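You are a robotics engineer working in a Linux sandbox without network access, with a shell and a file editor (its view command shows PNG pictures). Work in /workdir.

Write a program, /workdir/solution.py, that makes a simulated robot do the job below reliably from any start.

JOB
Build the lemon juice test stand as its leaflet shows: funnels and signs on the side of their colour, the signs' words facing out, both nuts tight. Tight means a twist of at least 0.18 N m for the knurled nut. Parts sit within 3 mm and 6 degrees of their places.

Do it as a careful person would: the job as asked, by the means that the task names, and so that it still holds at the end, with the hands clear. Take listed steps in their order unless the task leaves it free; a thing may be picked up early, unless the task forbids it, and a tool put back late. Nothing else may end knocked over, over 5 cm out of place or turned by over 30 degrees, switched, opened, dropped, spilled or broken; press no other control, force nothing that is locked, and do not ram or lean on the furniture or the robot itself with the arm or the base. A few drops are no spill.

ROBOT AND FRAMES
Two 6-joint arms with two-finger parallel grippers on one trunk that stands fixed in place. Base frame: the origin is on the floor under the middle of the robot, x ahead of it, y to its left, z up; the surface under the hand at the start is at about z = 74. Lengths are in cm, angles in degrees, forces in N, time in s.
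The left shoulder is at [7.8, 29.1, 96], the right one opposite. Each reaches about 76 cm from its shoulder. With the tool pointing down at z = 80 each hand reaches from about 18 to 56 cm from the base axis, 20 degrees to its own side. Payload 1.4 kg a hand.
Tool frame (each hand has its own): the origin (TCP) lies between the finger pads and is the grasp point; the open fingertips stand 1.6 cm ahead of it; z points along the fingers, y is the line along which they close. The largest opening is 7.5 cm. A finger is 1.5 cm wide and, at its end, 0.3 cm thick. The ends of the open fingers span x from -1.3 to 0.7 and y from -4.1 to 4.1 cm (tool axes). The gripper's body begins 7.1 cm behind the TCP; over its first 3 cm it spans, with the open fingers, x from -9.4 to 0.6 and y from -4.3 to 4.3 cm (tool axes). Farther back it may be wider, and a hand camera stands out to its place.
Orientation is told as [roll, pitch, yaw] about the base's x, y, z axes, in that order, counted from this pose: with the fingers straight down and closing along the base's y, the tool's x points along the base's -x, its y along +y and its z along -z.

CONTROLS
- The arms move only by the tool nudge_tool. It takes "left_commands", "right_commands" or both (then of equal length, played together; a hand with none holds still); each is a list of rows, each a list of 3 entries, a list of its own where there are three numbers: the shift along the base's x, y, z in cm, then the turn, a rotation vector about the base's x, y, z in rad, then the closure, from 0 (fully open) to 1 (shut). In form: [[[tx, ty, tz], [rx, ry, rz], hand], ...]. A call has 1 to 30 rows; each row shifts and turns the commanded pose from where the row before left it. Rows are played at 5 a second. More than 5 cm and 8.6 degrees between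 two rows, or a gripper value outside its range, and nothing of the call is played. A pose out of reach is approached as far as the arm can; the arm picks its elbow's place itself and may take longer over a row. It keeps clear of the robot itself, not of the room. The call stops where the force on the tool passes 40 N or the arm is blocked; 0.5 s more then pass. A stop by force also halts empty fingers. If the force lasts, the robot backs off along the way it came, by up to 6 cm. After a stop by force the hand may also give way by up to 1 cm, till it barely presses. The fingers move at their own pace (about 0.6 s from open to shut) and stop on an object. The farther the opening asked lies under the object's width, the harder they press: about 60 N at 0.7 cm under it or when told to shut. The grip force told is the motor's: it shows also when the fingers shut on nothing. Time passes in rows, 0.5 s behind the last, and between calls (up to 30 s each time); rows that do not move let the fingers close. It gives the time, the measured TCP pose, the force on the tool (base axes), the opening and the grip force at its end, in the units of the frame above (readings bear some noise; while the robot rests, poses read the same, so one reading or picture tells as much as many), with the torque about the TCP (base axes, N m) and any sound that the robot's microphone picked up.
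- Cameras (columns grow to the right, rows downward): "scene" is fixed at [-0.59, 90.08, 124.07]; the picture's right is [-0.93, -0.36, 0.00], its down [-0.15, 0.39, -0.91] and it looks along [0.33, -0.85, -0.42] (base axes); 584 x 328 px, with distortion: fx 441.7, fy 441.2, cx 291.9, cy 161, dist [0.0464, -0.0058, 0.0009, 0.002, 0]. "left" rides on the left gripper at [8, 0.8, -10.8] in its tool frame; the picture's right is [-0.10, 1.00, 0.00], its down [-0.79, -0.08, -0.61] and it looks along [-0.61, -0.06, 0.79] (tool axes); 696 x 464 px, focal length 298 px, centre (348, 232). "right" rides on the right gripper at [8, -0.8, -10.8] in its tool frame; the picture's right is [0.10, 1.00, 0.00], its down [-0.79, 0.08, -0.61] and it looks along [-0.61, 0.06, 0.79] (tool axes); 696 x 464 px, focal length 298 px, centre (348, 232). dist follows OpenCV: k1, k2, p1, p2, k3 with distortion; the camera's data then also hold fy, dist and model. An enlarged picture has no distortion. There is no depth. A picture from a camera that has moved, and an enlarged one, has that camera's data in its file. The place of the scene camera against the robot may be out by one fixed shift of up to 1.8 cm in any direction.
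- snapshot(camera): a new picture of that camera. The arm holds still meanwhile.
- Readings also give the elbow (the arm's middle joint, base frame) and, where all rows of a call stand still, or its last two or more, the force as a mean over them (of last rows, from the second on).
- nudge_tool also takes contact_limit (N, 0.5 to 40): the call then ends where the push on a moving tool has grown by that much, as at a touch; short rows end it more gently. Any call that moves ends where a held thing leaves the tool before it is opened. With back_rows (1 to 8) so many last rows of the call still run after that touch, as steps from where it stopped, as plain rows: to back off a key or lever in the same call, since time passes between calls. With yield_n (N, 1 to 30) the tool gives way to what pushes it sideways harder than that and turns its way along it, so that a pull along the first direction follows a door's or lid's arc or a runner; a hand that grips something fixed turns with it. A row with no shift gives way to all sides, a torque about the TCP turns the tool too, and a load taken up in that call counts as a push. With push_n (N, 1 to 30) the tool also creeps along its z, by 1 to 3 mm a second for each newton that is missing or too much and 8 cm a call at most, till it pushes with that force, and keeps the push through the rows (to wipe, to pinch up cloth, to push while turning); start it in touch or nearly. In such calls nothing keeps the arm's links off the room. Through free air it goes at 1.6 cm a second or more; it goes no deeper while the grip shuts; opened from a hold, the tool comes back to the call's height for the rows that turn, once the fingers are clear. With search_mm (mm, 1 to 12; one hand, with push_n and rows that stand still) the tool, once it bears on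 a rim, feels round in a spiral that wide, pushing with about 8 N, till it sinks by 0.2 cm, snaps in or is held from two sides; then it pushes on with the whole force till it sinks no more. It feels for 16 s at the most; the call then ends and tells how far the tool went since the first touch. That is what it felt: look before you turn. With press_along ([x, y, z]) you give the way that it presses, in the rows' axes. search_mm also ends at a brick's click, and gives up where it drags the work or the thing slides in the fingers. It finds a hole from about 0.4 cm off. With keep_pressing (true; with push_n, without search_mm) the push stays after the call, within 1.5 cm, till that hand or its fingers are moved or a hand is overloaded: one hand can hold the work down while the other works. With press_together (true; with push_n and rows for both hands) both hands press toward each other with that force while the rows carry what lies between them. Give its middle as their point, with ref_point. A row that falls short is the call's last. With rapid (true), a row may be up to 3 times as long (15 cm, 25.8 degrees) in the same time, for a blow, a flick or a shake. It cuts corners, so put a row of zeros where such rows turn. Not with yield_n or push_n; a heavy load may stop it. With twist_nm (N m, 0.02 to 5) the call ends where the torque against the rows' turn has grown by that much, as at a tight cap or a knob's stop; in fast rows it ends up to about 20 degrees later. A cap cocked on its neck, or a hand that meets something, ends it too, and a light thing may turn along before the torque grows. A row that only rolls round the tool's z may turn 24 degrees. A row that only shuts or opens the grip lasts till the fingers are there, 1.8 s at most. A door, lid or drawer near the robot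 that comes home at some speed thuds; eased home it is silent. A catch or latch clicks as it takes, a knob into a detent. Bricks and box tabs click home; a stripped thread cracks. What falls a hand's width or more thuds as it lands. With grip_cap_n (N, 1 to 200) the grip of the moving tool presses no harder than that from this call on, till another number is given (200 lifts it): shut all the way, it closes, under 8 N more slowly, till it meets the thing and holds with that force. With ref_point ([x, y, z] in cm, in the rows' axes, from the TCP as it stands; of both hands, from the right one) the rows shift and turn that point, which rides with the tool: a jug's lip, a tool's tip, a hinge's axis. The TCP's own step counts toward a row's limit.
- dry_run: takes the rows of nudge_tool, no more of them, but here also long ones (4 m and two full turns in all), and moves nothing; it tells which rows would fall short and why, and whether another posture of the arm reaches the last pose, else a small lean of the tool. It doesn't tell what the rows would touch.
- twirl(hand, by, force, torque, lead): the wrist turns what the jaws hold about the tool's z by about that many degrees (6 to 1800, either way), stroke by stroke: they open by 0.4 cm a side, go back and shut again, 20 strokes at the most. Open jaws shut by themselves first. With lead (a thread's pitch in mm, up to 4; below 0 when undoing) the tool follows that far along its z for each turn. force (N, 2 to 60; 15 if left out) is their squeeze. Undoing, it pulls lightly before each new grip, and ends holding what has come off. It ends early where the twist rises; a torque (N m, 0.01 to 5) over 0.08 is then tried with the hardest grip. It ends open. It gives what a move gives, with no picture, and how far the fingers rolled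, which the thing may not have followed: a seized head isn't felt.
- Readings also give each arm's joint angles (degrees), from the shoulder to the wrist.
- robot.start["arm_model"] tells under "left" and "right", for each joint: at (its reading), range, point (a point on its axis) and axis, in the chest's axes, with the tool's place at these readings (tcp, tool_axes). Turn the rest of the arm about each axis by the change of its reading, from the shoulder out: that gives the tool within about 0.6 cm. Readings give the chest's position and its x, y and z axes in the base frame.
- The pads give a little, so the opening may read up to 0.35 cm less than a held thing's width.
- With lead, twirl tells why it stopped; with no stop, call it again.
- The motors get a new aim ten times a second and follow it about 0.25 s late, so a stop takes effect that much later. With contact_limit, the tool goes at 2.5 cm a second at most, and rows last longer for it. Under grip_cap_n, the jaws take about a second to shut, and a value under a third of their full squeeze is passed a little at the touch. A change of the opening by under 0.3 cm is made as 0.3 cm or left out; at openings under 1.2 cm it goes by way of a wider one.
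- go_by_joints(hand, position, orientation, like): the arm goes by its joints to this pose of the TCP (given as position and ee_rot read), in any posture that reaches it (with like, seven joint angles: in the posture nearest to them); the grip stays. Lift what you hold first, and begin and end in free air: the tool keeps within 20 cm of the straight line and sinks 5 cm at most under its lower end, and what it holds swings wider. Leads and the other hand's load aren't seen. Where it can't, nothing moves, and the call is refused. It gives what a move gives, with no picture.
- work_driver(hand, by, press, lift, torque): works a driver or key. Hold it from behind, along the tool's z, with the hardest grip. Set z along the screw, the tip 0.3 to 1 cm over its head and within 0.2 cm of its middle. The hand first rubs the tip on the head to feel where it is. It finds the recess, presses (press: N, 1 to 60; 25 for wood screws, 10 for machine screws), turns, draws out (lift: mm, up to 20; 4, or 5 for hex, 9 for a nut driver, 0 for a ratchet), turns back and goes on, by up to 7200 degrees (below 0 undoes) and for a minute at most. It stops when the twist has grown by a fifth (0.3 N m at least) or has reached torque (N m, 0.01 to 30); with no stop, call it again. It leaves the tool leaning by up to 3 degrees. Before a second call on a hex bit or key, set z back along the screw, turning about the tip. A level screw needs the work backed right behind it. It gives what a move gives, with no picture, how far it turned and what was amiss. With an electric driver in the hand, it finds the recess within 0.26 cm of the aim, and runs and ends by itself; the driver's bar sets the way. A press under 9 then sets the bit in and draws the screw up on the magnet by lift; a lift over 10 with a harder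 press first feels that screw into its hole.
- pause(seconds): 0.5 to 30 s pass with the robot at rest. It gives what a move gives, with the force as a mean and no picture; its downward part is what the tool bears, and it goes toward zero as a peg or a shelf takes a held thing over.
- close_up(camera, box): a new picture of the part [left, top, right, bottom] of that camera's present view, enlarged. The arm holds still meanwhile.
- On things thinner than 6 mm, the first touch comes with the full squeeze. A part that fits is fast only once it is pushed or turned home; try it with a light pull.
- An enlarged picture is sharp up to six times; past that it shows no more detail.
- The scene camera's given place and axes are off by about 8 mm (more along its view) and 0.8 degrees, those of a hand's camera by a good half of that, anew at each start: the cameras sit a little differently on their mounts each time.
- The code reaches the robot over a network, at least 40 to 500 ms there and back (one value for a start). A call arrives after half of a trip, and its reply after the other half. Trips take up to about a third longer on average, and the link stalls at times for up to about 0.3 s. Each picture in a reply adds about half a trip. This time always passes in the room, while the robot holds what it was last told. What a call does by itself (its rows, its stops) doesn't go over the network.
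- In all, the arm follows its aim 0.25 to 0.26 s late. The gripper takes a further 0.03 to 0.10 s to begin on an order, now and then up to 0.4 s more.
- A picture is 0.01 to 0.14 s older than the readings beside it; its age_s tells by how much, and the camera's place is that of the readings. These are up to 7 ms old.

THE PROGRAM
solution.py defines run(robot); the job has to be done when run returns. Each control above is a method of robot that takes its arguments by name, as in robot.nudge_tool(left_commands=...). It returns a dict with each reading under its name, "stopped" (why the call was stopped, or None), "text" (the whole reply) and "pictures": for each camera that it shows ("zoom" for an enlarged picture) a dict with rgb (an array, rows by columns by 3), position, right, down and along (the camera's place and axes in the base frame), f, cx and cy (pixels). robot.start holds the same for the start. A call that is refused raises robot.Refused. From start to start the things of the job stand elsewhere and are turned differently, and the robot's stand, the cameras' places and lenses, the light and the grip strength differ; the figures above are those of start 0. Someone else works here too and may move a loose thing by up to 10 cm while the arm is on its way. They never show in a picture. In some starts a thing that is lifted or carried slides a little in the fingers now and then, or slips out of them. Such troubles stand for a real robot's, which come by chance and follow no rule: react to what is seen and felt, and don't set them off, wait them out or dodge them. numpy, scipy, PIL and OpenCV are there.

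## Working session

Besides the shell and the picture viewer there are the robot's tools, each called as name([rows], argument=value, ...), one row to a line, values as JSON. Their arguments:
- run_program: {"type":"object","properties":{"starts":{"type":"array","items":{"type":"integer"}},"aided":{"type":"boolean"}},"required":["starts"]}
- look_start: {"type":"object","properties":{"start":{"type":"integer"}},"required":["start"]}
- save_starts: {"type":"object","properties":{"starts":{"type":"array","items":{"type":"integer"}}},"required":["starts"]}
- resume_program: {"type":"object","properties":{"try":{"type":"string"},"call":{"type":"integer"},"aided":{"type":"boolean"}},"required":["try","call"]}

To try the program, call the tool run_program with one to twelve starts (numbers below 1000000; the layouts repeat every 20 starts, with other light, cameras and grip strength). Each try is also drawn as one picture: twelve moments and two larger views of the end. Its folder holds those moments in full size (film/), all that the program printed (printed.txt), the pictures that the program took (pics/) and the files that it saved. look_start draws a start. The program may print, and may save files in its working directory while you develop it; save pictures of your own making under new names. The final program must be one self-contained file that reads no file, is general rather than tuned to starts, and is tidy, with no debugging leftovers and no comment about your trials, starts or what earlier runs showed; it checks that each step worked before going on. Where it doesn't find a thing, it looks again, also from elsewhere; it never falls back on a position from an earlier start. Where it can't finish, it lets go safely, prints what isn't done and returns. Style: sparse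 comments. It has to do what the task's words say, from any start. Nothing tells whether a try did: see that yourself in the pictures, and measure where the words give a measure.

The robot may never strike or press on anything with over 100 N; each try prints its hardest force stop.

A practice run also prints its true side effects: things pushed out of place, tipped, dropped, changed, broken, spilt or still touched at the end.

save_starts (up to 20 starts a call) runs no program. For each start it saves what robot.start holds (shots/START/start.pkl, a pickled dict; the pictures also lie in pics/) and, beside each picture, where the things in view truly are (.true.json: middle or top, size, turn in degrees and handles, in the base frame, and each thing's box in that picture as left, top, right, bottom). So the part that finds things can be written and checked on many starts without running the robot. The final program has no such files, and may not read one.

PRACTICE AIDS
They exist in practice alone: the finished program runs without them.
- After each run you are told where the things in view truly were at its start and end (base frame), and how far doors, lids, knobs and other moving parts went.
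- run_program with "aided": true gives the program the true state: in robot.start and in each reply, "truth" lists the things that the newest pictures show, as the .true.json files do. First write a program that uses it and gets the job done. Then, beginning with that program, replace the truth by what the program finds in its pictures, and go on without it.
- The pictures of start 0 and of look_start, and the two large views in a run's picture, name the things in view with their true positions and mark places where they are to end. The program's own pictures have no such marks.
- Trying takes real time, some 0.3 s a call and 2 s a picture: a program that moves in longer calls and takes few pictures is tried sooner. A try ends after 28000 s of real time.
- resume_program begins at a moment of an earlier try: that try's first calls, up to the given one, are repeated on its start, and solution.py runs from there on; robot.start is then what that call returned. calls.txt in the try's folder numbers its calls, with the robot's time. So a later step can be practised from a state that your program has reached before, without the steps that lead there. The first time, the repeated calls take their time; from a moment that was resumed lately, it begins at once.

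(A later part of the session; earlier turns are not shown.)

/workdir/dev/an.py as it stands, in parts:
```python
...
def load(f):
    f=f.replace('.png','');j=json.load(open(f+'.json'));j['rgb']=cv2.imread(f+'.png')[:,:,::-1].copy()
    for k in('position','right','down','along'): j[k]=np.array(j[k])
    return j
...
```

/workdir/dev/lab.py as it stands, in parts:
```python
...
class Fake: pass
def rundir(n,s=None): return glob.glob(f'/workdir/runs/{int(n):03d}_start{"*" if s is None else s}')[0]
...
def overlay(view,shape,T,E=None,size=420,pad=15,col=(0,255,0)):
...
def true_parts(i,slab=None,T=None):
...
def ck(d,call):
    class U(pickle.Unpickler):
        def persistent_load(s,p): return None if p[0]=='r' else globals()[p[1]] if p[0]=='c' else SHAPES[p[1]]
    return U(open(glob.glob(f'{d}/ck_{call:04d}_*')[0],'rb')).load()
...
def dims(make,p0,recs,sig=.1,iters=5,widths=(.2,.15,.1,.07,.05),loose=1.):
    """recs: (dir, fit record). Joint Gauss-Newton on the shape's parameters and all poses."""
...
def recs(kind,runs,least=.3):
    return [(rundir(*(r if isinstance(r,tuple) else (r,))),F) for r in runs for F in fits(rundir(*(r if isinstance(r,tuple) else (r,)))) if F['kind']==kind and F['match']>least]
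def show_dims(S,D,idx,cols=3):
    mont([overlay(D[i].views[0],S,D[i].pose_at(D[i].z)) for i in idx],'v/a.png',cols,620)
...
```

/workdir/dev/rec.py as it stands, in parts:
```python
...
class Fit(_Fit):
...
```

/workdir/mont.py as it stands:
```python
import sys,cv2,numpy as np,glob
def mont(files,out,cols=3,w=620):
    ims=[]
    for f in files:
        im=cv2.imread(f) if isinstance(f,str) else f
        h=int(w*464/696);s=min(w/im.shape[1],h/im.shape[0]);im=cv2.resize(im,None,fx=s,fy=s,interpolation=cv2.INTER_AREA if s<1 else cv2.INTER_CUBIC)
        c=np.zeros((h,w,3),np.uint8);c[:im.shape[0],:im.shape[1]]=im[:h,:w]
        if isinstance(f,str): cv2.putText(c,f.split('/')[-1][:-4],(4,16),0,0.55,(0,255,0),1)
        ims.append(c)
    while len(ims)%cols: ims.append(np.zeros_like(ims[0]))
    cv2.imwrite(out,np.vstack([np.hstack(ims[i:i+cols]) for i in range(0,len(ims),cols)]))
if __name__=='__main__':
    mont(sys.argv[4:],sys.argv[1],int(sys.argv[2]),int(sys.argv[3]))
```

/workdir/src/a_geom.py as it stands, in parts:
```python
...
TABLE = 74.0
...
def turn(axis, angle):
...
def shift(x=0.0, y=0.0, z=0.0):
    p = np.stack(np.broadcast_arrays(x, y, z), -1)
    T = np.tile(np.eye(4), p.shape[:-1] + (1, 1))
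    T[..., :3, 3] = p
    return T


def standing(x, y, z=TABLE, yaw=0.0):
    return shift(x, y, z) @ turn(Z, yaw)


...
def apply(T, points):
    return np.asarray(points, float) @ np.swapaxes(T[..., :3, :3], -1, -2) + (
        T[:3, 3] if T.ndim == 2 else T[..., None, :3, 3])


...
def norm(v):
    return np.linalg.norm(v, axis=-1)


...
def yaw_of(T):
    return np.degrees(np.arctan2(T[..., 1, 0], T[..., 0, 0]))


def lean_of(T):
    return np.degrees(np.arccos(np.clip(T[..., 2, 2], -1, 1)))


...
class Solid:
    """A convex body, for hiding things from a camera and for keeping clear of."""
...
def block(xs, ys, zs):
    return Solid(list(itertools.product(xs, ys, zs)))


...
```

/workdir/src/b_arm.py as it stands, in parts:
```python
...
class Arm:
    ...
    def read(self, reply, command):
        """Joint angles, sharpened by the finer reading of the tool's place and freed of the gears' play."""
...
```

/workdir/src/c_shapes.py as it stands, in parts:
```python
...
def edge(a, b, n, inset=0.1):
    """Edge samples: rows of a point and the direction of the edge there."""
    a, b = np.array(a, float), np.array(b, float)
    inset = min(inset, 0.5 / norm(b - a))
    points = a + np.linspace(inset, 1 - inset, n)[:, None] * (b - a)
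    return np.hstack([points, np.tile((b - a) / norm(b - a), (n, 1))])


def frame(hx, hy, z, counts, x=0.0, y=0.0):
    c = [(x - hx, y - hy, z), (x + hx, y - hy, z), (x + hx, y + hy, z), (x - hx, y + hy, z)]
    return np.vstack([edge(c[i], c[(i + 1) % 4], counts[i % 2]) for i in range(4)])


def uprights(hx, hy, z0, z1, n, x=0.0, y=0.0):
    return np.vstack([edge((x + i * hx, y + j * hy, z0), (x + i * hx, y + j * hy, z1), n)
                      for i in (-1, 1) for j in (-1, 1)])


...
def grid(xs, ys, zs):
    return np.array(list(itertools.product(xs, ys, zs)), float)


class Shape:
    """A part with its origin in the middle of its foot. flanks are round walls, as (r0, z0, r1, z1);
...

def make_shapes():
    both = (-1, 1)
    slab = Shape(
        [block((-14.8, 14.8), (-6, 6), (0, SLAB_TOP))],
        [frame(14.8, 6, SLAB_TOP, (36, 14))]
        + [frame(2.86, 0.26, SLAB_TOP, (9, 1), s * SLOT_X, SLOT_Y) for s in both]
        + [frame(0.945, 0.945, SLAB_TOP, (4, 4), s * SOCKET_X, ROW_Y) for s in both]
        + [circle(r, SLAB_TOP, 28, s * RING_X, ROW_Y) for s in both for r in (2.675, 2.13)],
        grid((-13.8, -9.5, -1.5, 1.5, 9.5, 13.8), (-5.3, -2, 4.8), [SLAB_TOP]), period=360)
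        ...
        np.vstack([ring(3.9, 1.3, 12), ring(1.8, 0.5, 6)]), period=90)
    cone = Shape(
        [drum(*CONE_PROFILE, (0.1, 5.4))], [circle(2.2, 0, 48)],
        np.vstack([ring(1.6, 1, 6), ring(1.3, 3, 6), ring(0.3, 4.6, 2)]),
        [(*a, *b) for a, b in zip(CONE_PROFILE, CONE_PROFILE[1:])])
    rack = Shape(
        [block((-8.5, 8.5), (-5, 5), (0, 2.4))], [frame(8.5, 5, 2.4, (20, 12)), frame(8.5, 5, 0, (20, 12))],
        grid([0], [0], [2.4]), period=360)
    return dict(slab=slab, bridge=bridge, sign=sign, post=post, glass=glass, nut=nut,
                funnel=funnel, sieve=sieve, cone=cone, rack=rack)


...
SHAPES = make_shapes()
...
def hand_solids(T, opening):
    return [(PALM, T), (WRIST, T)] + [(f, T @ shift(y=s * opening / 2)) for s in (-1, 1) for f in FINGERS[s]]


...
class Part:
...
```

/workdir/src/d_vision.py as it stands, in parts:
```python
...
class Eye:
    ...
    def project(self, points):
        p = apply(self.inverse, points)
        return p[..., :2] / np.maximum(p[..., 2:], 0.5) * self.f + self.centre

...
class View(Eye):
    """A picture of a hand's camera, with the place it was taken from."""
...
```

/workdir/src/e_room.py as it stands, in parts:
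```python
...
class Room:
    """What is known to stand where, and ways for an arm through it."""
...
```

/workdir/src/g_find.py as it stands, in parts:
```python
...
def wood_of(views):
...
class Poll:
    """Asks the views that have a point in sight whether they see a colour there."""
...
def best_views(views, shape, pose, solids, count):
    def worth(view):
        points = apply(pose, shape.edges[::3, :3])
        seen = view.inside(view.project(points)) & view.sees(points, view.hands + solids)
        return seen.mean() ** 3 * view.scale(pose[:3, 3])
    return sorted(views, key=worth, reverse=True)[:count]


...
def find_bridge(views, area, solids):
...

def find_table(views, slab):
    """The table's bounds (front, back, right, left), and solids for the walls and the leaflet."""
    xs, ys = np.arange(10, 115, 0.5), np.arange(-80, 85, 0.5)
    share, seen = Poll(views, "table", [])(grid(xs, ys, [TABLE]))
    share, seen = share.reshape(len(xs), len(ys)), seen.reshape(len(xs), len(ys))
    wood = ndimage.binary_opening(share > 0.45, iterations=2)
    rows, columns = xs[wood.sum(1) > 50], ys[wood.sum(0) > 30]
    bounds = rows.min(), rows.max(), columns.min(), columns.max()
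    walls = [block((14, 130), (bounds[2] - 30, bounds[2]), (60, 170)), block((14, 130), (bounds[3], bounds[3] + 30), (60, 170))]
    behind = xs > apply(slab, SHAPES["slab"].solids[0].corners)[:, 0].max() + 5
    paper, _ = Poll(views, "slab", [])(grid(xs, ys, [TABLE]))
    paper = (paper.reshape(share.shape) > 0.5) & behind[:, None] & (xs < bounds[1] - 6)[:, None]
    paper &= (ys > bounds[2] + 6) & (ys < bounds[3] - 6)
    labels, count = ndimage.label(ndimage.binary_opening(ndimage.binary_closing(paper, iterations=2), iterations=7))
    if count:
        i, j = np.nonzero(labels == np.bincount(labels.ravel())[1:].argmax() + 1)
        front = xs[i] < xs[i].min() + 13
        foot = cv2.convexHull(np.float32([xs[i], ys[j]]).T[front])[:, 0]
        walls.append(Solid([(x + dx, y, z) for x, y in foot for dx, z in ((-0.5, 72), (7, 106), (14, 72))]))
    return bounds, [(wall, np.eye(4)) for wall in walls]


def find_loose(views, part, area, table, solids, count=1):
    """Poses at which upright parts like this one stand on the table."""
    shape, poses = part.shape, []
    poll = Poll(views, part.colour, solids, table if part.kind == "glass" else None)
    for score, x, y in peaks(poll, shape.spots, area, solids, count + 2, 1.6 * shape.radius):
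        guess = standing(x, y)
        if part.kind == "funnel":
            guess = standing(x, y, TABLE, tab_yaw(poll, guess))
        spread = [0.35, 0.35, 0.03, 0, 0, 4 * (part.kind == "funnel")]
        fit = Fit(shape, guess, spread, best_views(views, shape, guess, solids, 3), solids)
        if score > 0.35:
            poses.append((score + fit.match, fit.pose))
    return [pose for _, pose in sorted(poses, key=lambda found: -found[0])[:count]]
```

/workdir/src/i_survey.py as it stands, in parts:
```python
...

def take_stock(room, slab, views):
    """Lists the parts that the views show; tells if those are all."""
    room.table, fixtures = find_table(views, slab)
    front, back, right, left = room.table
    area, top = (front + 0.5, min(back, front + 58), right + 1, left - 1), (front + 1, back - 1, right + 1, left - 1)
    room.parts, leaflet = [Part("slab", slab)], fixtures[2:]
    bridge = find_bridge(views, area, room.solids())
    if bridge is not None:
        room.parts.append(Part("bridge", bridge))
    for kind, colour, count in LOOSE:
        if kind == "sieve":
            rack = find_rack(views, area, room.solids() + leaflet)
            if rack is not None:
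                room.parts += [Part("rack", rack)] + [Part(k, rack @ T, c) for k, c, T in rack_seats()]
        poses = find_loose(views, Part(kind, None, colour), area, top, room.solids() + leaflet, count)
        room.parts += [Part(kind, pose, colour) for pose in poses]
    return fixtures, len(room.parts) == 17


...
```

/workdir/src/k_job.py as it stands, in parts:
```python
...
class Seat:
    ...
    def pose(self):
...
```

View /workdir/v/a.png

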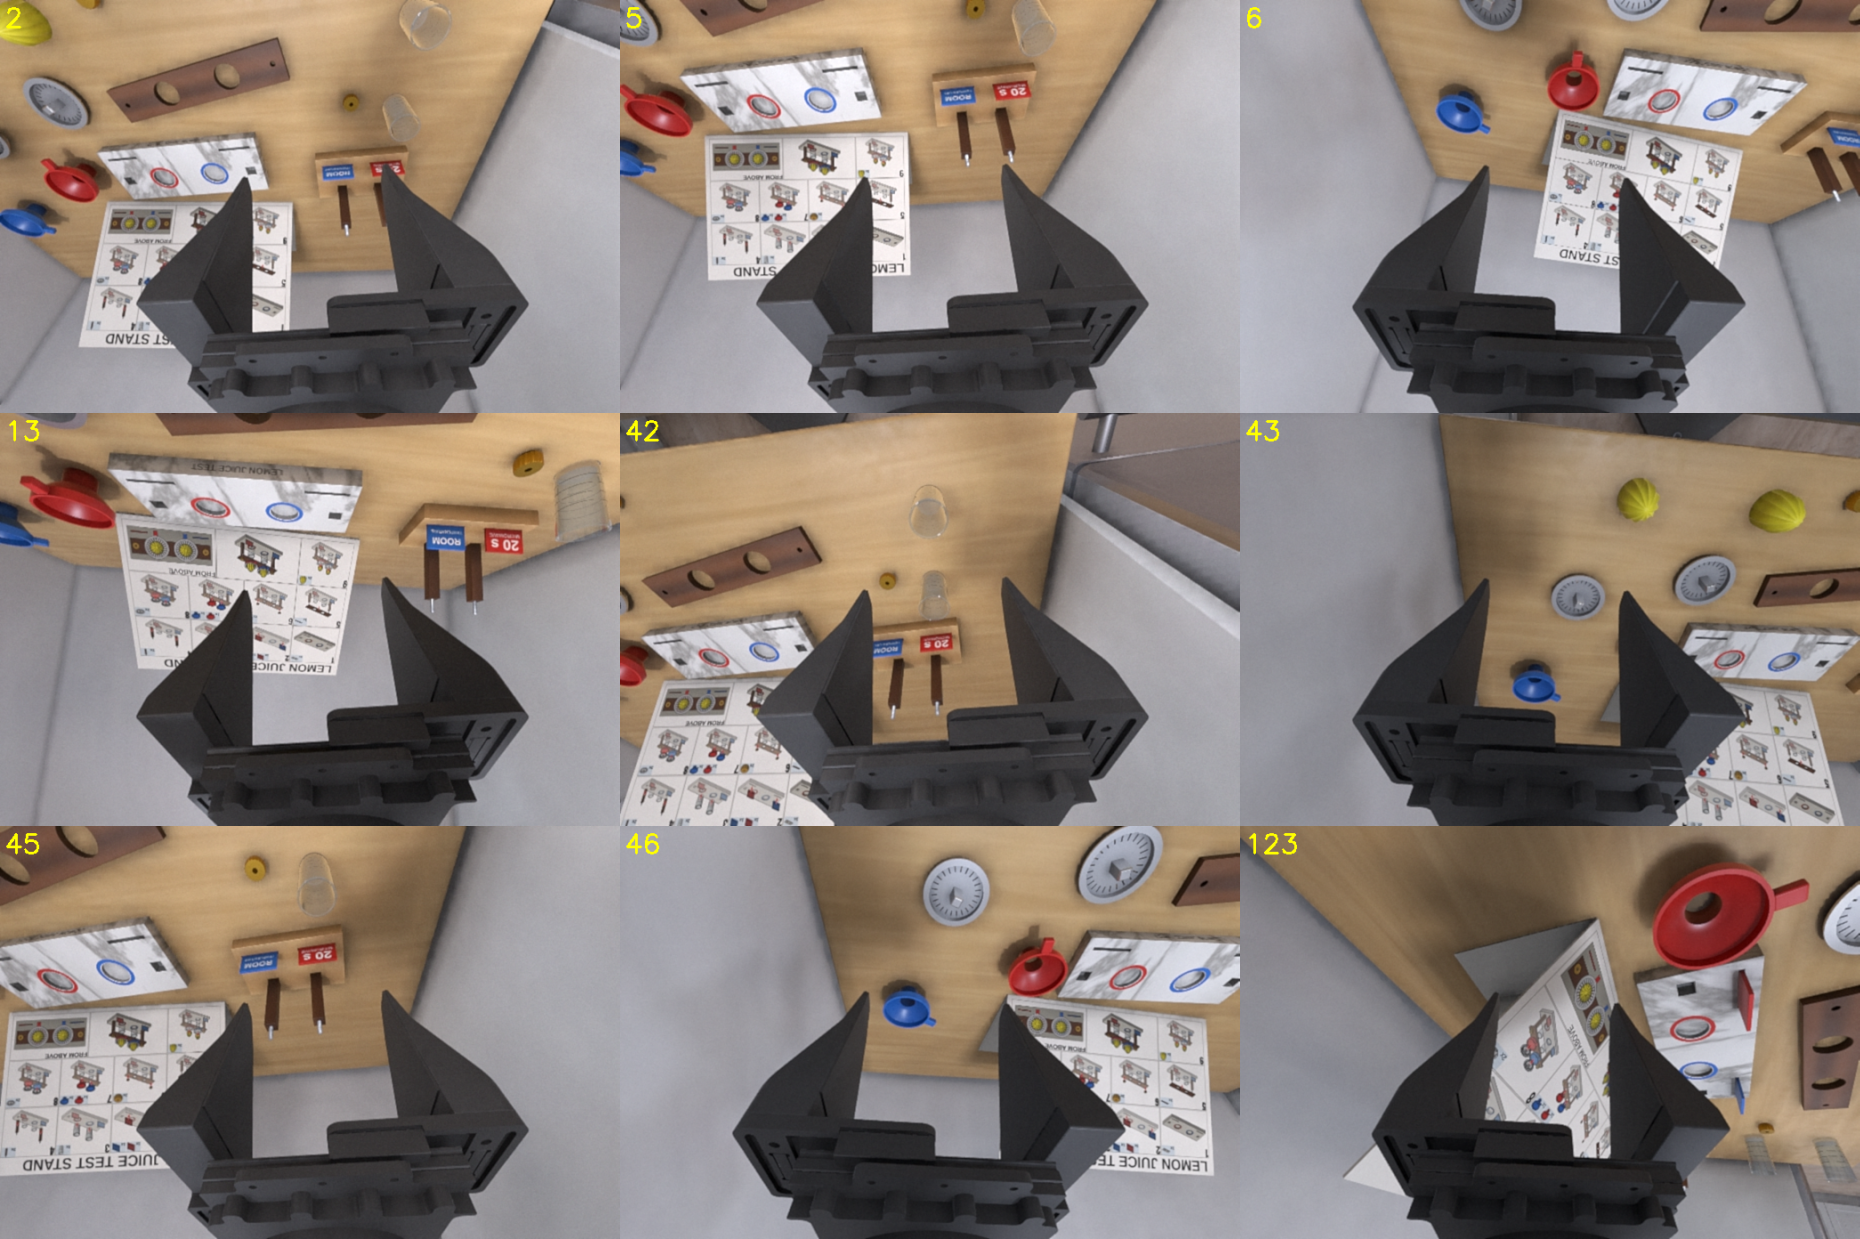

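```bash
cd /workdir && cat >> dev/lab.py <<'E'
def bench(d):
    """room with calibrated arms, survey views, slab pose"""
    L=pickle.load(open(d+'/log.pkl','rb'));n=int(sorted(glob.glob(d+'/ck_*survey*'))[0].split('ck_')[1][:4]);old=ck(d,n)
    r=Fake();r.start=L[0][2];room=Room(r);V=[];A={a.name:a for a in room.arms}
    for a,o in zip(room.arms,old.arms): a.errors=o.errors
    for i,(name,kw,rep) in enumerate(L[:n+1]):
        if 'left_joint angles' in rep:
            for a in room.arms: a.read(rep,None)
        if name=='snapshot':
            a=A[kw['camera']];p=dict(rep['pictures'][a.name]);p['rgb']=cv2.imread(f'{d}/p{i}.png')[:,:,::-1].copy();v=View(p,a,hand_solids(a.tool,7.5));v.call=i;V.append(v)
    for a in room.arms: a.wood=wood_of([v for v in V if v.arm is a])
    return room,V,old.parts[0].pose
E
cat > /tmp/q5.py <<'E'
exec(open('/workdir/dev/lab.py').read())
room,V,slab=bench(rundir(32,4));V={v.call:v for v in V};k=696/620
P={5:[(85,135),(289,132),(89,280),(291,275)],6:[(319,110),(502,149),(294,257),None],13:[(116,101),(359,127),(138,254),(338,261)],45:[(10,186),(225,177),None,None],46:[(388,170),(586,183),None,(594,349)]}
def res(x,P=P):
    T=standing(x[0],x[1],TABLE+x[6],x[2])@turn(Y,x[3]);C=apply(T,[(0,-x[4]/2,0),(0,x[4]/2,0),(0,-x[4]/2,x[5]),(0,x[4]/2,x[5])])
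    return np.concatenate([V[c].project(C[i])-(np.array(p)+.5)*k+.5 for c,ps in P.items() for i,p in enumerate(ps) if p])
r=least_squares(res,[62,0,0,15,40,30,0]);print(r.x,np.abs(r.fun).max())
E
python3 /tmp/q5.py
```

```text
[59.15 -1.26 -2.61 30.   41.97 29.95  0.43] 10.56204897913662
```

```bash
cd /workdir && python3 - <<'E'
import re
def sub(f,a,b,n=1):
    s=open(f).read();assert s.count(a)>=1,(f,a);open(f,'w').write(s.replace(a,b) if n==0 else s.replace(a,b,n))
open('/workdir/dev/ed.py','w').write('''def sub(f,a,b):
    f='/workdir/src/'+[n for n in __import__('os').listdir('/workdir/src') if n.startswith(f)][0];s=open(f).read();assert s.count(a)==1,(f,s.count(a),a);open(f,'w').write(s.replace(a,b))
def between(f,a,z,b):
    """replaces from the start of a up to the start of z (None: end of file)"""
    f='/workdir/src/'+[n for n in __import__('os').listdir('/workdir/src') if n.startswith(f)][0];s=open(f).read();assert s.count(a)==1,(f,s.count(a),a);i=s.index(a);j=s.index(z,i+1) if z else len(s);open(f,'w').write(s[:i]+b+s[j:])
''')
exec(open('/workdir/dev/ed.py').read())
sub('c_','''    return dict(slab=slab,''','''    board = [on_leaflet(y, up) for y, up in ((-21, 0), (21, 0), (21, 29.7), (-21, 29.7))]
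    leaflet = Shape(
        [Solid(board + [(x, y, 0) for x in (0, 14) for y in (-21, 21)])],
        [edge(board[i - 1], board[i], 30, 0.03) for i in range(4)], None, period=360)
    return dict(leaflet=leaflet, slab=slab,''')
sub('c_','''def make_shapes():''','''def on_leaflet(y, up):
    return 0.5 * up, y, 0.4 + 0.866 * up


def make_shapes():''')
between('g_','def find_table(','def find_loose','''def find_table(views):
    """The table's bounds: front, back, right and left."""
    xs, ys = np.arange(10, 115, 0.5), np.arange(-80, 85, 0.5)
    share, _ = Poll(views, "table", [])(grid(xs, ys, [TABLE]))
    wood = ndimage.binary_opening(share.reshape(len(xs), len(ys)) > 0.45, iterations=2)
    rows, columns = xs[wood.sum(1) > 50], ys[wood.sum(0) > 30]
    return rows.min(), rows.max(), columns.min(), columns.max()


def find_leaflet(views, slab):
    """The leaflet's stand, found by its white lower edge on the wood."""
    solids = Part("slab", slab).solids()
    paper, wood = Poll(views, "slab", solids), Poll(views, "table", solids)
    rim = [(y, 0.6) for y in range(-20, 21, 4)] + [(y, up) for y in (-20.3, 20.3) for up in (3, 6)]
    beside = [(y, -0.7) for y in range(-20, 21, 4)] + [(y, up) for y in (-22, 22) for up in (0.5, 2, 4)]
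    rim, beside = (np.array([on_leaflet(*place) for place in places]) for places in (rim, beside))
    best = grid(slab[0, 3] + np.arange(6, 32), slab[1, 3] + np.arange(-24, 25, 2), np.arange(-24, 25, 4))
    for _ in range(2):
        poses = standing(best[:, 0], best[:, 1], TABLE, best[:, 2])
        score = paper(apply(poses, rim))[0].mean(1) + wood(apply(poses, beside))[0].mean(1)
        best = best[score.argmax()] + grid(np.arange(-1, 1.1, 0.25), np.arange(-3, 3.1, 0.5), np.arange(-4, 5))
    guess, shape = poses[score.argmax()], SHAPES["leaflet"]
    say('leaflet', score.max()) #dev
    return Fit(shape, guess, [0.4, 0.7, 0.1, 0, 0.7, 1], best_views(views, shape, guess, solids, 4), solids).pose


''')
E
cat > /tmp/q6.py <<'E'
exec(open('/workdir/dev/lab.py').read())
say=print;ims=[]
for d in sorted(glob.glob('runs/032*'))+sorted(glob.glob('runs/018*'))+['runs/031_start0']:
    if not glob.glob(d+'/ck_*survey*') or not os.path.exists(d+'/p2.png'): continue
    room,V,slab=bench(d);t=time.time();T=find_leaflet(V,slab);print(d,T[:3,3],yaw_of(T),lean_of(T),slab[:2,3],time.time()-t)
    v=best_views(V,SHAPES['leaflet'],T,[],1)[0];ims.append(overlay(v,SHAPES['leaflet'],T,np.vstack([SHAPES['leaflet'].edges]+[edge((0,y,0),(14,y,0),12) for y in(-21,21)]),pad=40))
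mont(ims,'v/a.png',4,460)
E
python3 /tmp/q6.py
```

```text
leaflet 1.7768044
runs/032_start1 [ 64.74 -13.78  73.96] 0.22542013892285387 0.4484610153261158 [45.01 -4.52] 1.7242283821105957
leaflet 1.8505648
runs/032_start14 [ 61.81 -10.84  73.98] 2.665658284204156 0.4606690352965956 [40.93 -2.22] 1.418217658996582
leaflet 1.8376231
runs/032_start17 [ 69.34 -11.05  73.96] 6.839344479280681 0.974288413100911 [52.2  -1.42] 1.450836420059204
leaflet 1.8313835
runs/032_start2 [60.11  8.7  74.18] 5.483766831833873 0.2837557862290387 [46.88  8.58] 1.4313242435455322
leaflet 1.8534787
runs/032_start4 [59.75 -1.16 73.74] -2.9958968964430746 0.3881854096659686 [49.41  0.57] 1.4636411666870117
leaflet 1.692653
runs/032_start6 [ 61.71 -16.8   74.1 ] 3.2091274915697237 0.608596763505171 [48.47 -4.8 ] 1.4334967136383057
```

View /workdir/v/a.png

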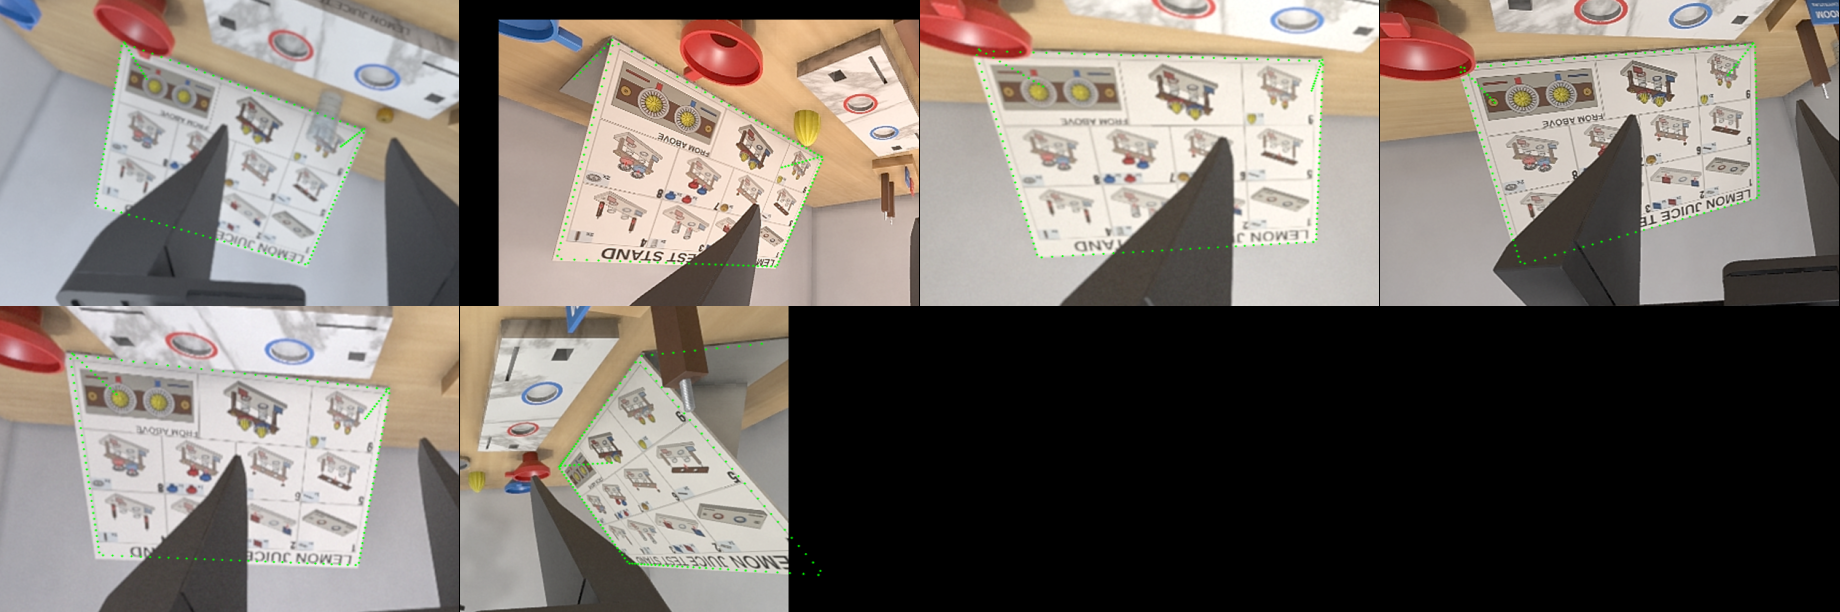

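```bash
cd /workdir && python3 - <<'E'
exec(open('/workdir/dev/ed.py').read())
sub('c_','''[Solid(board + [(x, y, 0) for x in (0, 14) for y in (-21, 21)])],''','''[Solid(board + [(x, y, 0) for x in (0, 17) for y in (-21, 21)])],''')
between('i_','def take_stock','    bridge = find_bridge','''def take_stock(room, slab, views):
    """Lists the parts that the views show; gives the fixtures, and tells if no part is missing."""
    room.table = front, back, right, left = find_table(views)
    area, top = (front + 0.5, min(back, front + 58), right + 1, left - 1), (front + 1, back - 1, right + 1, left - 1)
    room.parts = [Part("slab", slab)]
    walls = [(block((14, 130), ys, (60, 170)), np.eye(4)) for ys in ((right - 30, right), (left, left + 30))]
    leaflet = [(Solid(SHAPES["leaflet"].solids[0].corners * 1.04), find_leaflet(views, slab) @ shift(-0.5, 0, -0.3))]
''')
sub('i_','bridge = find_bridge(views, area, room.solids())','bridge = find_bridge(views, area, room.solids() + leaflet)')
sub('i_','return fixtures, len','return walls + leaflet, len')
sub('g_','''        if score > 0.35:''','''        say('      cand', part.name, round(score, 2), round(fit.match, 2), round(fit.weakest, 2), fit.count, fit.pose[:2, 3]) #dev
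        if score > 0.35:''')
E
cat > /tmp/q7.py <<'E'
exec(open('/workdir/dev/lab.py').read())
for d in sys.argv[1:]:
    room,V,slab=bench(d);s=int(d.split('start')[1]);TP=true_parts(s,slab);out=[]
    def say(*a):
        if 'cand' in a[0]:
            e=min(norm(p.pose[:2,3]-a[-1]) for p in TP if p.name==a[1]);out.append((a[1],e<2,a[2],a[3],a[4]))
    t=time.time();f,ok=take_stock(room,slab,V)
    bad=[(p.name,p.pose[:2,3]) for p in room.parts if p.kind!='rack' and min(norm(p.pose[:2,3]-o.pose[:2,3]) for o in TP if o.name==p.name)>1.3]
    print(d,ok,bad,round(time.time()-t))
    print('  true ',' '.join(f'{n[:4]} {a:.2f}/{b:.2f}' for n,e,a,b,c in out if e));print('  false',' '.join(f'{n[:4]} {a:.2f}/{b:.2f}' for n,e,a,b,c in out if not e and a>.2))
E
python3 /tmp/q7.py runs/032*
```

```text
runs/032_start1 True [] 15
  true  red  0.94/0.53 blue 0.90/0.48 cone 0.91/0.45 cone 0.91/0.48 siev 0.70/0.51 siev 0.68/0.60 nut 0.73/0.51 nut 0.71/0.48 nut 0.22/0.48 nut 0.15/0.52 glas 0.93/0.48 glas 0.86/0.48
  false cone 0.35/0.20 cone 0.34/0.23 siev 0.38/0.13 siev 0.37/0.18 glas 0.47/0.15 glas 0.41/0.20
runs/032_start14 True [] 15
  true  red  0.94/0.52 blue 0.91/0.47 cone 0.91/0.50 cone 0.82/0.51 siev 0.65/0.69 siev 0.60/0.60 nut 0.70/0.68 nut 0.60/0.78 nut 0.28/0.68 nut 0.15/0.65 glas 0.69/0.63 glas 0.66/0.63
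  false cone 0.26/0.28 cone 0.25/0.24 siev 0.40/0.14 siev 0.26/0.11 glas 0.39/0.16 glas 0.39/0.22
runs/032_start17 True [] 14
  true  red  0.95/0.57 blue 0.89/0.53 cone 0.91/0.62 cone 0.85/0.51 cone 0.39/0.32 siev 0.67/0.75 siev 0.61/0.68 nut 0.75/0.66 nut 0.60/0.57 nut 0.19/0.65 nut 0.18/0.57 glas 0.80/0.42 glas 0.73/0.46
  false cone 0.33/0.15 siev 0.39/0.13 siev 0.22/0.20 glas 0.51/0.22 glas 0.30/0.12
runs/032_start2 True [] 14
  true  red  0.92/0.54 blue 0.90/0.59 cone 0.88/0.41 cone 0.85/0.42 siev 0.67/0.66 siev 0.64/0.56 nut 0.72/0.61 nut 0.57/0.76 nut 0.23/0.61 nut 0.16/0.76 glas 0.88/0.48 glas 0.71/0.60
  false cone 0.37/0.30 cone 0.31/0.30 siev 0.39/0.18 glas 0.46/0.16 glas 0.46/0.24
runs/032_start4 True [] 14
  true  red  0.94/0.38 blue 0.89/0.48 cone 0.89/0.51 cone 0.87/0.48 siev 0.68/0.72 siev 0.62/0.61 nut 0.74/0.53 nut 0.71/0.37 nut 0.28/0.53 nut 0.22/0.39 glas 0.74/0.37 glas 0.64/0.43
  false cone 0.32/0.17 cone 0.27/0.14 siev 0.44/0.13 siev 0.26/0.14 glas 0.37/0.16 glas 0.35/0.17
runs/032_start6 True [] 14
  true  red  0.94/0.53 blue 0.89/0.42 cone 0.93/0.49 cone 0.87/0.45 siev 0.67/0.61 siev 0.61/0.51 nut 0.73/0.57 nut 0.71/0.74 nut 0.20/0.56 nut 0.16/0.74 glas 0.77/0.55 glas 0.76/0.54
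  false cone 0.31/0.28 cone 0.31/0.28 siev 0.40/0.12 siev 0.34/0.19 glas 0.43/0.18 glas 0.38/0.14
```

```bash
cd /workdir && python3 - <<'E'
exec(open('/workdir/dev/ed.py').read())
sub('g_','        if score > 0.35:','        if score > 0.35 and fit.match > 0.27 and score + fit.match > 0.85:')
E
cat > /tmp/d5.py <<'E'
exec(open('/workdir/dev/lab.py').read())
def make(w,t,tt,zb,tb,wb):
    return Shape([block((-2.8, 2.8), (-0.2, 0.2), (0, 4.6))],[frame(w,tt,4.6,(12,3)),uprights(w,t,.2,4.6,14),frame(wb,tb,zb,(12,3))],None,period=360)
R=recs('sign',[(32,17)],.45)[:10]+recs('sign',[(32,4),(32,2)],.45)
S,D=dims(make,dict(w=2.8,t=.2,tt=.2,zb=.05,tb=.18,wb=2.8),R,sig=.05,loose=3,widths=(.4,.3,.2,.15,.1,.07,.05))
show_dims(S,D,[0,2,5,10,12,15])
E
python3 /tmp/d5.py
```

```text
{'w': (2.805, 0.01), 't': (0.191, 0.002), 'tt': (0.0, 0.002), 'zb': (-0.058, 0.03), 'tb': (0.185, 0.006), 'wb': (2.851, 0.011)} [0.61 0.87 0.83 0.82 0.78 0.79 0.89 0.83 0.83 0.84 0.87 0.98 0.93 0.95 0.94 0.99 0.91 0.87 0.95 0.93 0.94 0.93 0.99 0.87 0.77 0.97 0.92 0.94 0.94 1.   0.91 0.76 0.97 0.95 0.94 0.94 0.99 0.89]
```

View /workdir/v/a.png

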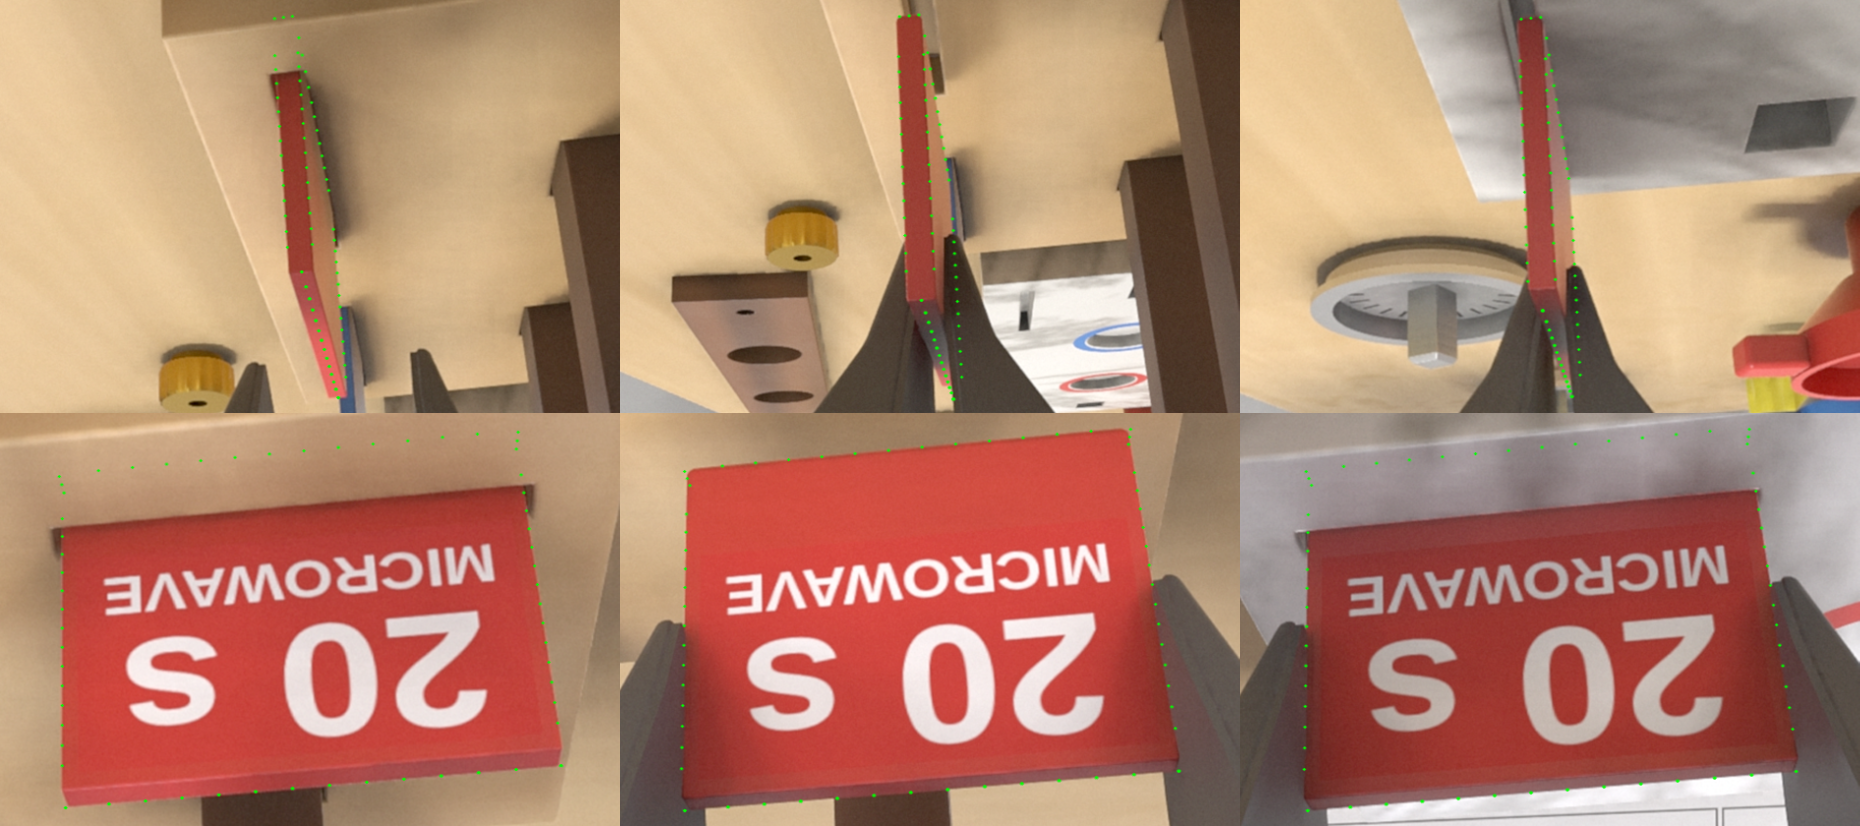

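```bash
cd /workdir && sed -n 196,246p runs/032_start2/say.txt | grep -v "base\|see " | cut -c1-220; sed -n 296,310p runs/032_start2/say.txt | grep -v "base\|see " | cut -c1-220; python3 - <<'E'
import pickle
L=pickle.load(open('/workdir/runs/032_start2/log.pkl','rb'))
for i in (420,421,422,423,424,425,426):
    n,kw,r=L[i];print(i,n,{k:v for k,v in kw.items() if 'commands' not in k},r.get('right_joint angles'),r.get('right_torque'),r.get('right_contact_force'),r.get('stopped'))
T=L[430][2].get('truth');print(type(T),T.keys() if isinstance(T,dict) else [t for t in T if 'nut' in t['name']])
E
```

```text
    TRUE [('knurled nut', [48.0, -3.8, 89.0], -56.0, 0), ('knurled nut', [30.6, 26.9, 74.8], -155.0, 0)]
    TRUE [('knurled nut', [48.0, -3.8, 89.0], -56.0, 0), ('knurled nut', [30.6, 26.9, 74.8], -155.0, 0)]
   gap 0.5973475648100418
   stroke 140 2.38 [0.13, 0.0, 0.07]
   stroke 139 2.35 [0.09, 0.04, 0.11]
   stroke 140 2.38 [0.1, 0.02, 0.1]
    TRUE [('knurled nut', [48.1, -3.8, 88.9], -107.0, 0), ('knurled nut', [30.6, 26.9, 74.8], -155.0, 0)]
   gap 0.5498086151814249
   stroke 140 2.35 [0.05, 0.01, 0.1]
   stroke 139 2.38 [0.06, 0.03, 0.1]
   stroke 139 2.38 [0.07, 0.05, 0.13]
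    TRUE [('knurled nut', [48.1, -3.8, 88.8], -152.0, 0), ('knurled nut', [30.6, 26.9, 74.8], -155.0, 0)]
   gap 0.49078670509834976
   stroke 139 2.38 [0.1, 0.02, 0.08]
   stroke 139 2.38 [0.05, 0.05, 0.07]
   stroke 139 2.38 [0.09, 0.03, 0.09]
    TRUE [('knurled nut', [48.1, -3.8, 88.7], 164.0, 0), ('knurled nut', [30.6, 26.9, 74.8], -155.0, 0)]
   gap 0.2361414034551984
   stroke 139 2.38 [0.11, -0.01, 0.1]
   stroke 140 2.38 [0.12, 0.0, 0.1]
   stroke 139 2.38 [0.1, -0.01, 0.13]
    TRUE [('knurled nut', [48.1, -3.8, 88.5], 119.0, 0), ('knurled nut', [30.6, 26.9, 74.8], -155.0, 0)]
   gap 0.20642833418847883
   stroke 139 2.38 [0.15, 0.03, 0.13]
   stroke 139 2.38 [0.13, -0.02, 0.06]
   stroke 139 2.38 [0.12, 0.02, 0.1]
    TRUE [('knurled nut', [48.0, -3.8, 88.4], 74.0, 0), ('knurled nut', [30.6, 26.9, 74.8], -155.0, 0)]
   gap 0.12145557389408734
   stroke 139 2.38 [0.02, -0.01, 0.15]
   STOP 417 stopped in row 6 (right hand): the torque grew by the amount asked; the commanded pose is now the measured one
   stroke 18 2.38 [0.01, 0.0, -0.03]
    TRUE [('knurled nut', [48.1, -3.8, 88.4], -74.0, 0), ('knurled nut', [30.6, 26.9, 74.8], -155.0, 0)]
   tighten 7.0 2.16 2.44 [-0.01, 0.1, 0.16]
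CK 427 nut1 752.6 430
752.6 428 nut -1 [('left', 0, [48.87, 20.78]))]
   stroke 180 2.38 [0.11, -0.11, 0.06]
   stroke 180 2.35 [0.06, -0.1, 0.11]
   stroke 180 2.38 [0.11, -0.08, 0.21]
    TRUE [('knurled nut', [48.0, -3.7, 88.4], -74.0, 0), ('knurled nut', [49.8, 21.2, 88.4], -77.0, 0)]
   gap -0.04553511918455799
   STOP 535 stopped in row 5 (left hand): the torque grew by the amount asked; the commanded pose is now the measured one
   stroke 10 2.38 [-0.04, 0.02, -0.2]
    TRUE [('knurled nut', [48.0, -3.7, 88.4], -74.0, 0), ('knurled nut', [49.7, 21.2, 88.4], -86.0, 0)]
   tighten 7.0 0.27 2.38 [-0.14, 0.07, 0.07]
   tighten 14.0 0.66 2.35 [0.12, 0.11, 0.34]
CK 546 nut-1 1055.4 612
420 nudge_tool {} [28.5, 48.9, 0.0, 52.1, 69.3, 66.7, -72.9] [-0.07, -0.12, -0.08] [-9.4, -2.7, -1.4] None
421 snapshot {'camera': 'right'} None None None None
422 close_up {'camera': 'right', 'box': [280, 164, 406, 248]} None None None None
423 nudge_tool {'grip_cap_n': 45} [28.5, 49.0, 0.0, 52.0, 69.6, 66.6, -73.2] [0.01, -0.1, -0.05] [-9.8, -4.5, -1.0] None
424 nudge_tool {} [29.2, 47.1, 0.0, 54.8, 66.2, 68.1, -65.5] [-0.01, 0.1, 0.16] [10.0, 4.0, 2.0] None
425 nudge_tool {} [29.2, 47.1, 0.0, 55.1, 66.1, 67.9, -65.7] [0.04, -0.06, -0.02] [-8.7, -4.5, -2.7] None
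426 nudge_tool {} [29.2, 47.1, 0.0, 54.1, 66.6, 67.9, -65.9] [0.1, -0.03, -0.05] [-6.8, -4.1, -3.0] None
<class 'list'> [{'name': 'knurled nut', 'centre': [48.1, -3.8, 88.4], 'size': [2.6, 2.6, 1.6], 'yaw': -74.0, 'tilt': 0, 'foot_top_z': [87.6, 89.2]}, {'name': 'knurled nut', 'centre': [30.6, 26.9, 74.8], 'size': [2.6, 2.6, 1.6], 'yaw': -155.0, 'tilt': 0, 'foot_top_z': [74.0, 75.6]}]
```

```bash
cd /workdir && python3 - <<'E'
import pickle,glob,numpy as np
for d in sorted(glob.glob('/workdir/runs/02[4-9]*')+glob.glob('/workdir/runs/03[01]*'))+['/workdir/runs/032_start2']:
    try: L=pickle.load(open(d+'/log.pkl','rb'))
    except: continue
    last=None;out=[];on=0
    for i,l in enumerate(L):
        if not l: continue
        n,kw,r=l
        h='left' if 'left_commands' in kw else 'right'
        if r.get('stopped') and 'torque' in r['stopped']: on=i
        T=r.get('truth') or []
        y=[(round(t['centre'][1]),t['yaw']) for t in T if 'nut' in t['name'] and 88<t['centre'][2]<88.55]
        if on and i<on+14 and n=='nudge_tool': out.append(f"{i} {h[0]} {'STOP' if r['stopped'] else ''} cap={kw.get('grip_cap_n','')} roll={r[h+'_joint angles'][6]} w={r[h+'_grip_width']} tz={r[h+'_torque'][2]} {y}")
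        elif y!=last and y: out.append(f'{i} {n} {y}')
        last=y or last
    if on: print(d);print('\n'.join(out[:34]))
E
```

```text
/workdir/runs/027_start0
251 nudge_tool [(16, 173.0)]
256 nudge_tool [(16, -2.0)]
258 nudge_tool [(16, -1.0)]
260 nudge_tool [(16, 0.0)]
261 nudge_tool [(16, -172.0)]
262 nudge_tool [(16, -173.0)]
263 nudge_tool [(16, -172.0)]
265 nudge_tool [(16, -171.0)]
266 nudge_tool [(16, 10.0)]
267 nudge_tool [(16, 9.0)]
273 l STOP cap= roll=36.1 w=2.38 tz=0.02 [(16, -44.0)]
274 l  cap= roll=36.4 w=2.38 tz=0.01 [(16, -43.0)]
275 l  cap= roll=36.4 w=3.78 tz=-0.05 [(16, -43.0)]
276 l  cap= roll=87.8 w=3.78 tz=-0.06 [(16, -43.0)]
279 l  cap=15 roll=88.3 w=2.42 tz=-0.03 [(16, -42.0)]
280 l STOP cap= roll=80.3 w=2.38 tz=0.08 [(16, -45.0)]
281 l  cap= roll=80.3 w=2.38 tz=0.11 [(16, -45.0)]
282 l  cap= roll=80.3 w=3.78 tz=0.0 [(16, -43.0)]
283 l  cap= roll=86.9 w=3.78 tz=-0.1 [(16, -43.0)]
285 l  cap=15 roll=87.4 w=2.43 tz=-0.06 [(16, -43.0)]
286 l  cap= roll=57.2 w=2.53 tz=0.23 [(16, -48.0)]
287 l  cap= roll=49.4 w=2.51 tz=0.18 [(16, -48.0)]
288 l  cap= roll=49.4 w=2.51 tz=0.05 [(16, -48.0)]
289 l  cap= roll=49.5 w=3.81 tz=-0.02 [(16, -46.0)]
290 l  cap= roll=87.1 w=3.81 tz=-0.05 [(16, -46.0)]
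292 l  cap=15 roll=87.4 w=2.46 tz=-0.07 [(16, -46.0)]
293 l  cap= roll=57.2 w=2.53 tz=0.25 [(16, -50.0)]
296 nudge_tool [(16, -48.0)]
299 nudge_tool [(16, -49.0)]
300 l STOP cap= roll=71.1 w=2.37 tz=0.16 [(16, -52.0)]
301 l  cap= roll=71.1 w=2.37 tz=0.14 [(16, -52.0)]
302 l  cap= roll=71.1 w=3.76 tz=0.0 [(16, -50.0)]
303 l  cap= roll=86.7 w=3.76 tz=-0.05 [(16, -50.0)]
305 l  cap=25 roll=87.1 w=2.48 tz=-0.04 [(16, -50.0)]
/workdir/runs/028_start0
308 nudge_tool [(-8, -126.0)]
313 nudge_tool [(-9, 54.0)]
315 nudge_tool [(-8, 54.0)]
317 nudge_tool [(-9, 54.0)]
318 nudge_tool [(-9, -126.0)]
320 nudge_tool [(-8, -126.0)]
322 nudge_tool [(-9, -126.0)]
323 nudge_tool [(-9, 54.0)]
325 nudge_tool [(-8, 54.0)]
330 r STOP cap= roll=-57.2 w=2.38 tz=-0.09 [(-8, 28.0)]
331 r  cap= roll=-57.5 w=2.37 tz=-0.02 [(-8, 29.0)]
332 r  cap= roll=-57.5 w=3.78 tz=0.0 [(-8, 29.0)]
333 r  cap= roll=-82.5 w=3.78 tz=-0.07 [(-8, 29.0)]
336 r  cap=45 roll=-82.9 w=2.5 tz=-0.05 [(-8, 29.0)]
337 r  cap= roll=-52.8 w=2.3 tz=0.4 [(-9, 23.0)]
338 r  cap= roll=-30.8 w=2.34 tz=0.83 [(-8, 3.0)]
339 r  cap= roll=-31.9 w=2.34 tz=0.08 [(-9, 4.0)]
340 r  cap= roll=-32.1 w=3.84 tz=-0.03 [(-8, 6.0)]
341 r  cap= roll=-82.8 w=3.84 tz=-0.03 [(-8, 6.0)]
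342 r  cap=45 roll=-83.4 w=2.37 tz=-0.08 [(-8, 6.0)]
343 r STOP cap= roll=-71.4 w=2.4 tz=0.17 [(-8, 3.0)]
344 r  cap= roll=-71.5 w=2.4 tz=0.17 [(-8, 3.0)]
345 r  cap= roll=-71.6 w=3.81 tz=-0.01 [(-8, 4.0)]
346 r  cap= roll=-81.8 w=3.81 tz=-0.09 [(-8, 4.0)]
347 r  cap= roll=-81.9 w=3.81 tz=0.04 [(-8, 4.0)]
348 r  cap= roll=-24.4 w=3.81 tz=0.06 [(-8, 4.0)]
349 r  cap= roll=-14.9 w=3.81 tz=0.06 [(-8, 4.0)]
350 l  cap= roll=0.4 w=4.35 tz=-0.08 [(-8, 4.0)]
352 l  cap= roll=0.3 w=4.35 tz=0.04 [(-8, 4.0)]
353 l  cap= roll=1.8 w=4.35 tz=-0.08 [(-8, 4.0)]
354 l  cap= roll=3.2 w=4.35 tz=-0.05 [(-8, 4.0)]
355 l  cap= roll=5.0 w=4.35 tz=-0.04 [(-8, 4.0)]
356 l  cap= roll=6.4 w=4.35 tz=-0.06 [(-8, 4.0)]
358 nudge_tool [(-9, 4.0)]
/workdir/runs/032_start2
388 nudge_tool [(-4, 118.0)]
391 nudge_tool [(-4, 119.0)]
394 nudge_tool [(-4, 121.0)]
395 nudge_tool [(-4, -17.0)]
396 nudge_tool [(-4, -18.0)]
397 nudge_tool [(-4, -17.0)]
399 nudge_tool [(-4, -16.0)]
400 nudge_tool [(-4, -152.0)]
403 nudge_tool [(-4, -150.0)]
404 nudge_tool [(-4, -148.0)]
405 nudge_tool [(-4, 73.0)]
408 nudge_tool [(-4, 74.0)]
411 nudge_tool [(-4, 77.0)]
412 nudge_tool [(-4, -61.0)]
417 r STOP cap= roll=-52.6 w=2.38 tz=-0.03 [(-4, -74.0)]
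418 r  cap= roll=-52.9 w=2.38 tz=-0.04 [(-4, -74.0)]
419 r  cap= roll=-53.1 w=3.78 tz=-0.07 [(-4, -74.0)]
420 r  cap= roll=-72.9 w=3.78 tz=-0.08 [(-4, -74.0)]
423 r  cap=45 roll=-73.2 w=2.49 tz=-0.05 [(-4, -73.0)]
424 r  cap= roll=-65.5 w=2.44 tz=0.16 [(-4, -74.0)]
425 r  cap= roll=-65.7 w=2.44 tz=-0.02 [(-4, -74.0)]
426 r  cap= roll=-65.9 w=3.86 tz=-0.05 [(-4, -74.0)]
427 r  cap= roll=-66.3 w=3.86 tz=-0.03 [(-4, -74.0)]
428 r  cap= roll=-19.3 w=3.86 tz=0.04 [(-4, -74.0)]
429 l  cap= roll=5.5 w=4.51 tz=-0.08 [(-4, -74.0)]
493 nudge_tool [(-4, -73.0)]
494 nudge_tool [(-4, -74.0)]
511 nudge_tool [(-4, -74.0), (21, 103.0)]
517 nudge_tool [(-4, -74.0)]
518 nudge_tool [(-4, -74.0), (21, -77.0)]
522 nudge_tool [(-4, -74.0), (21, -76.0)]
523 nudge_tool [(-4, -74.0), (21, 103.0)]
527 nudge_tool [(-4, -73.0), (21, 104.0)]
528 nudge_tool [(-4, -74.0), (21, -77.0)]
```

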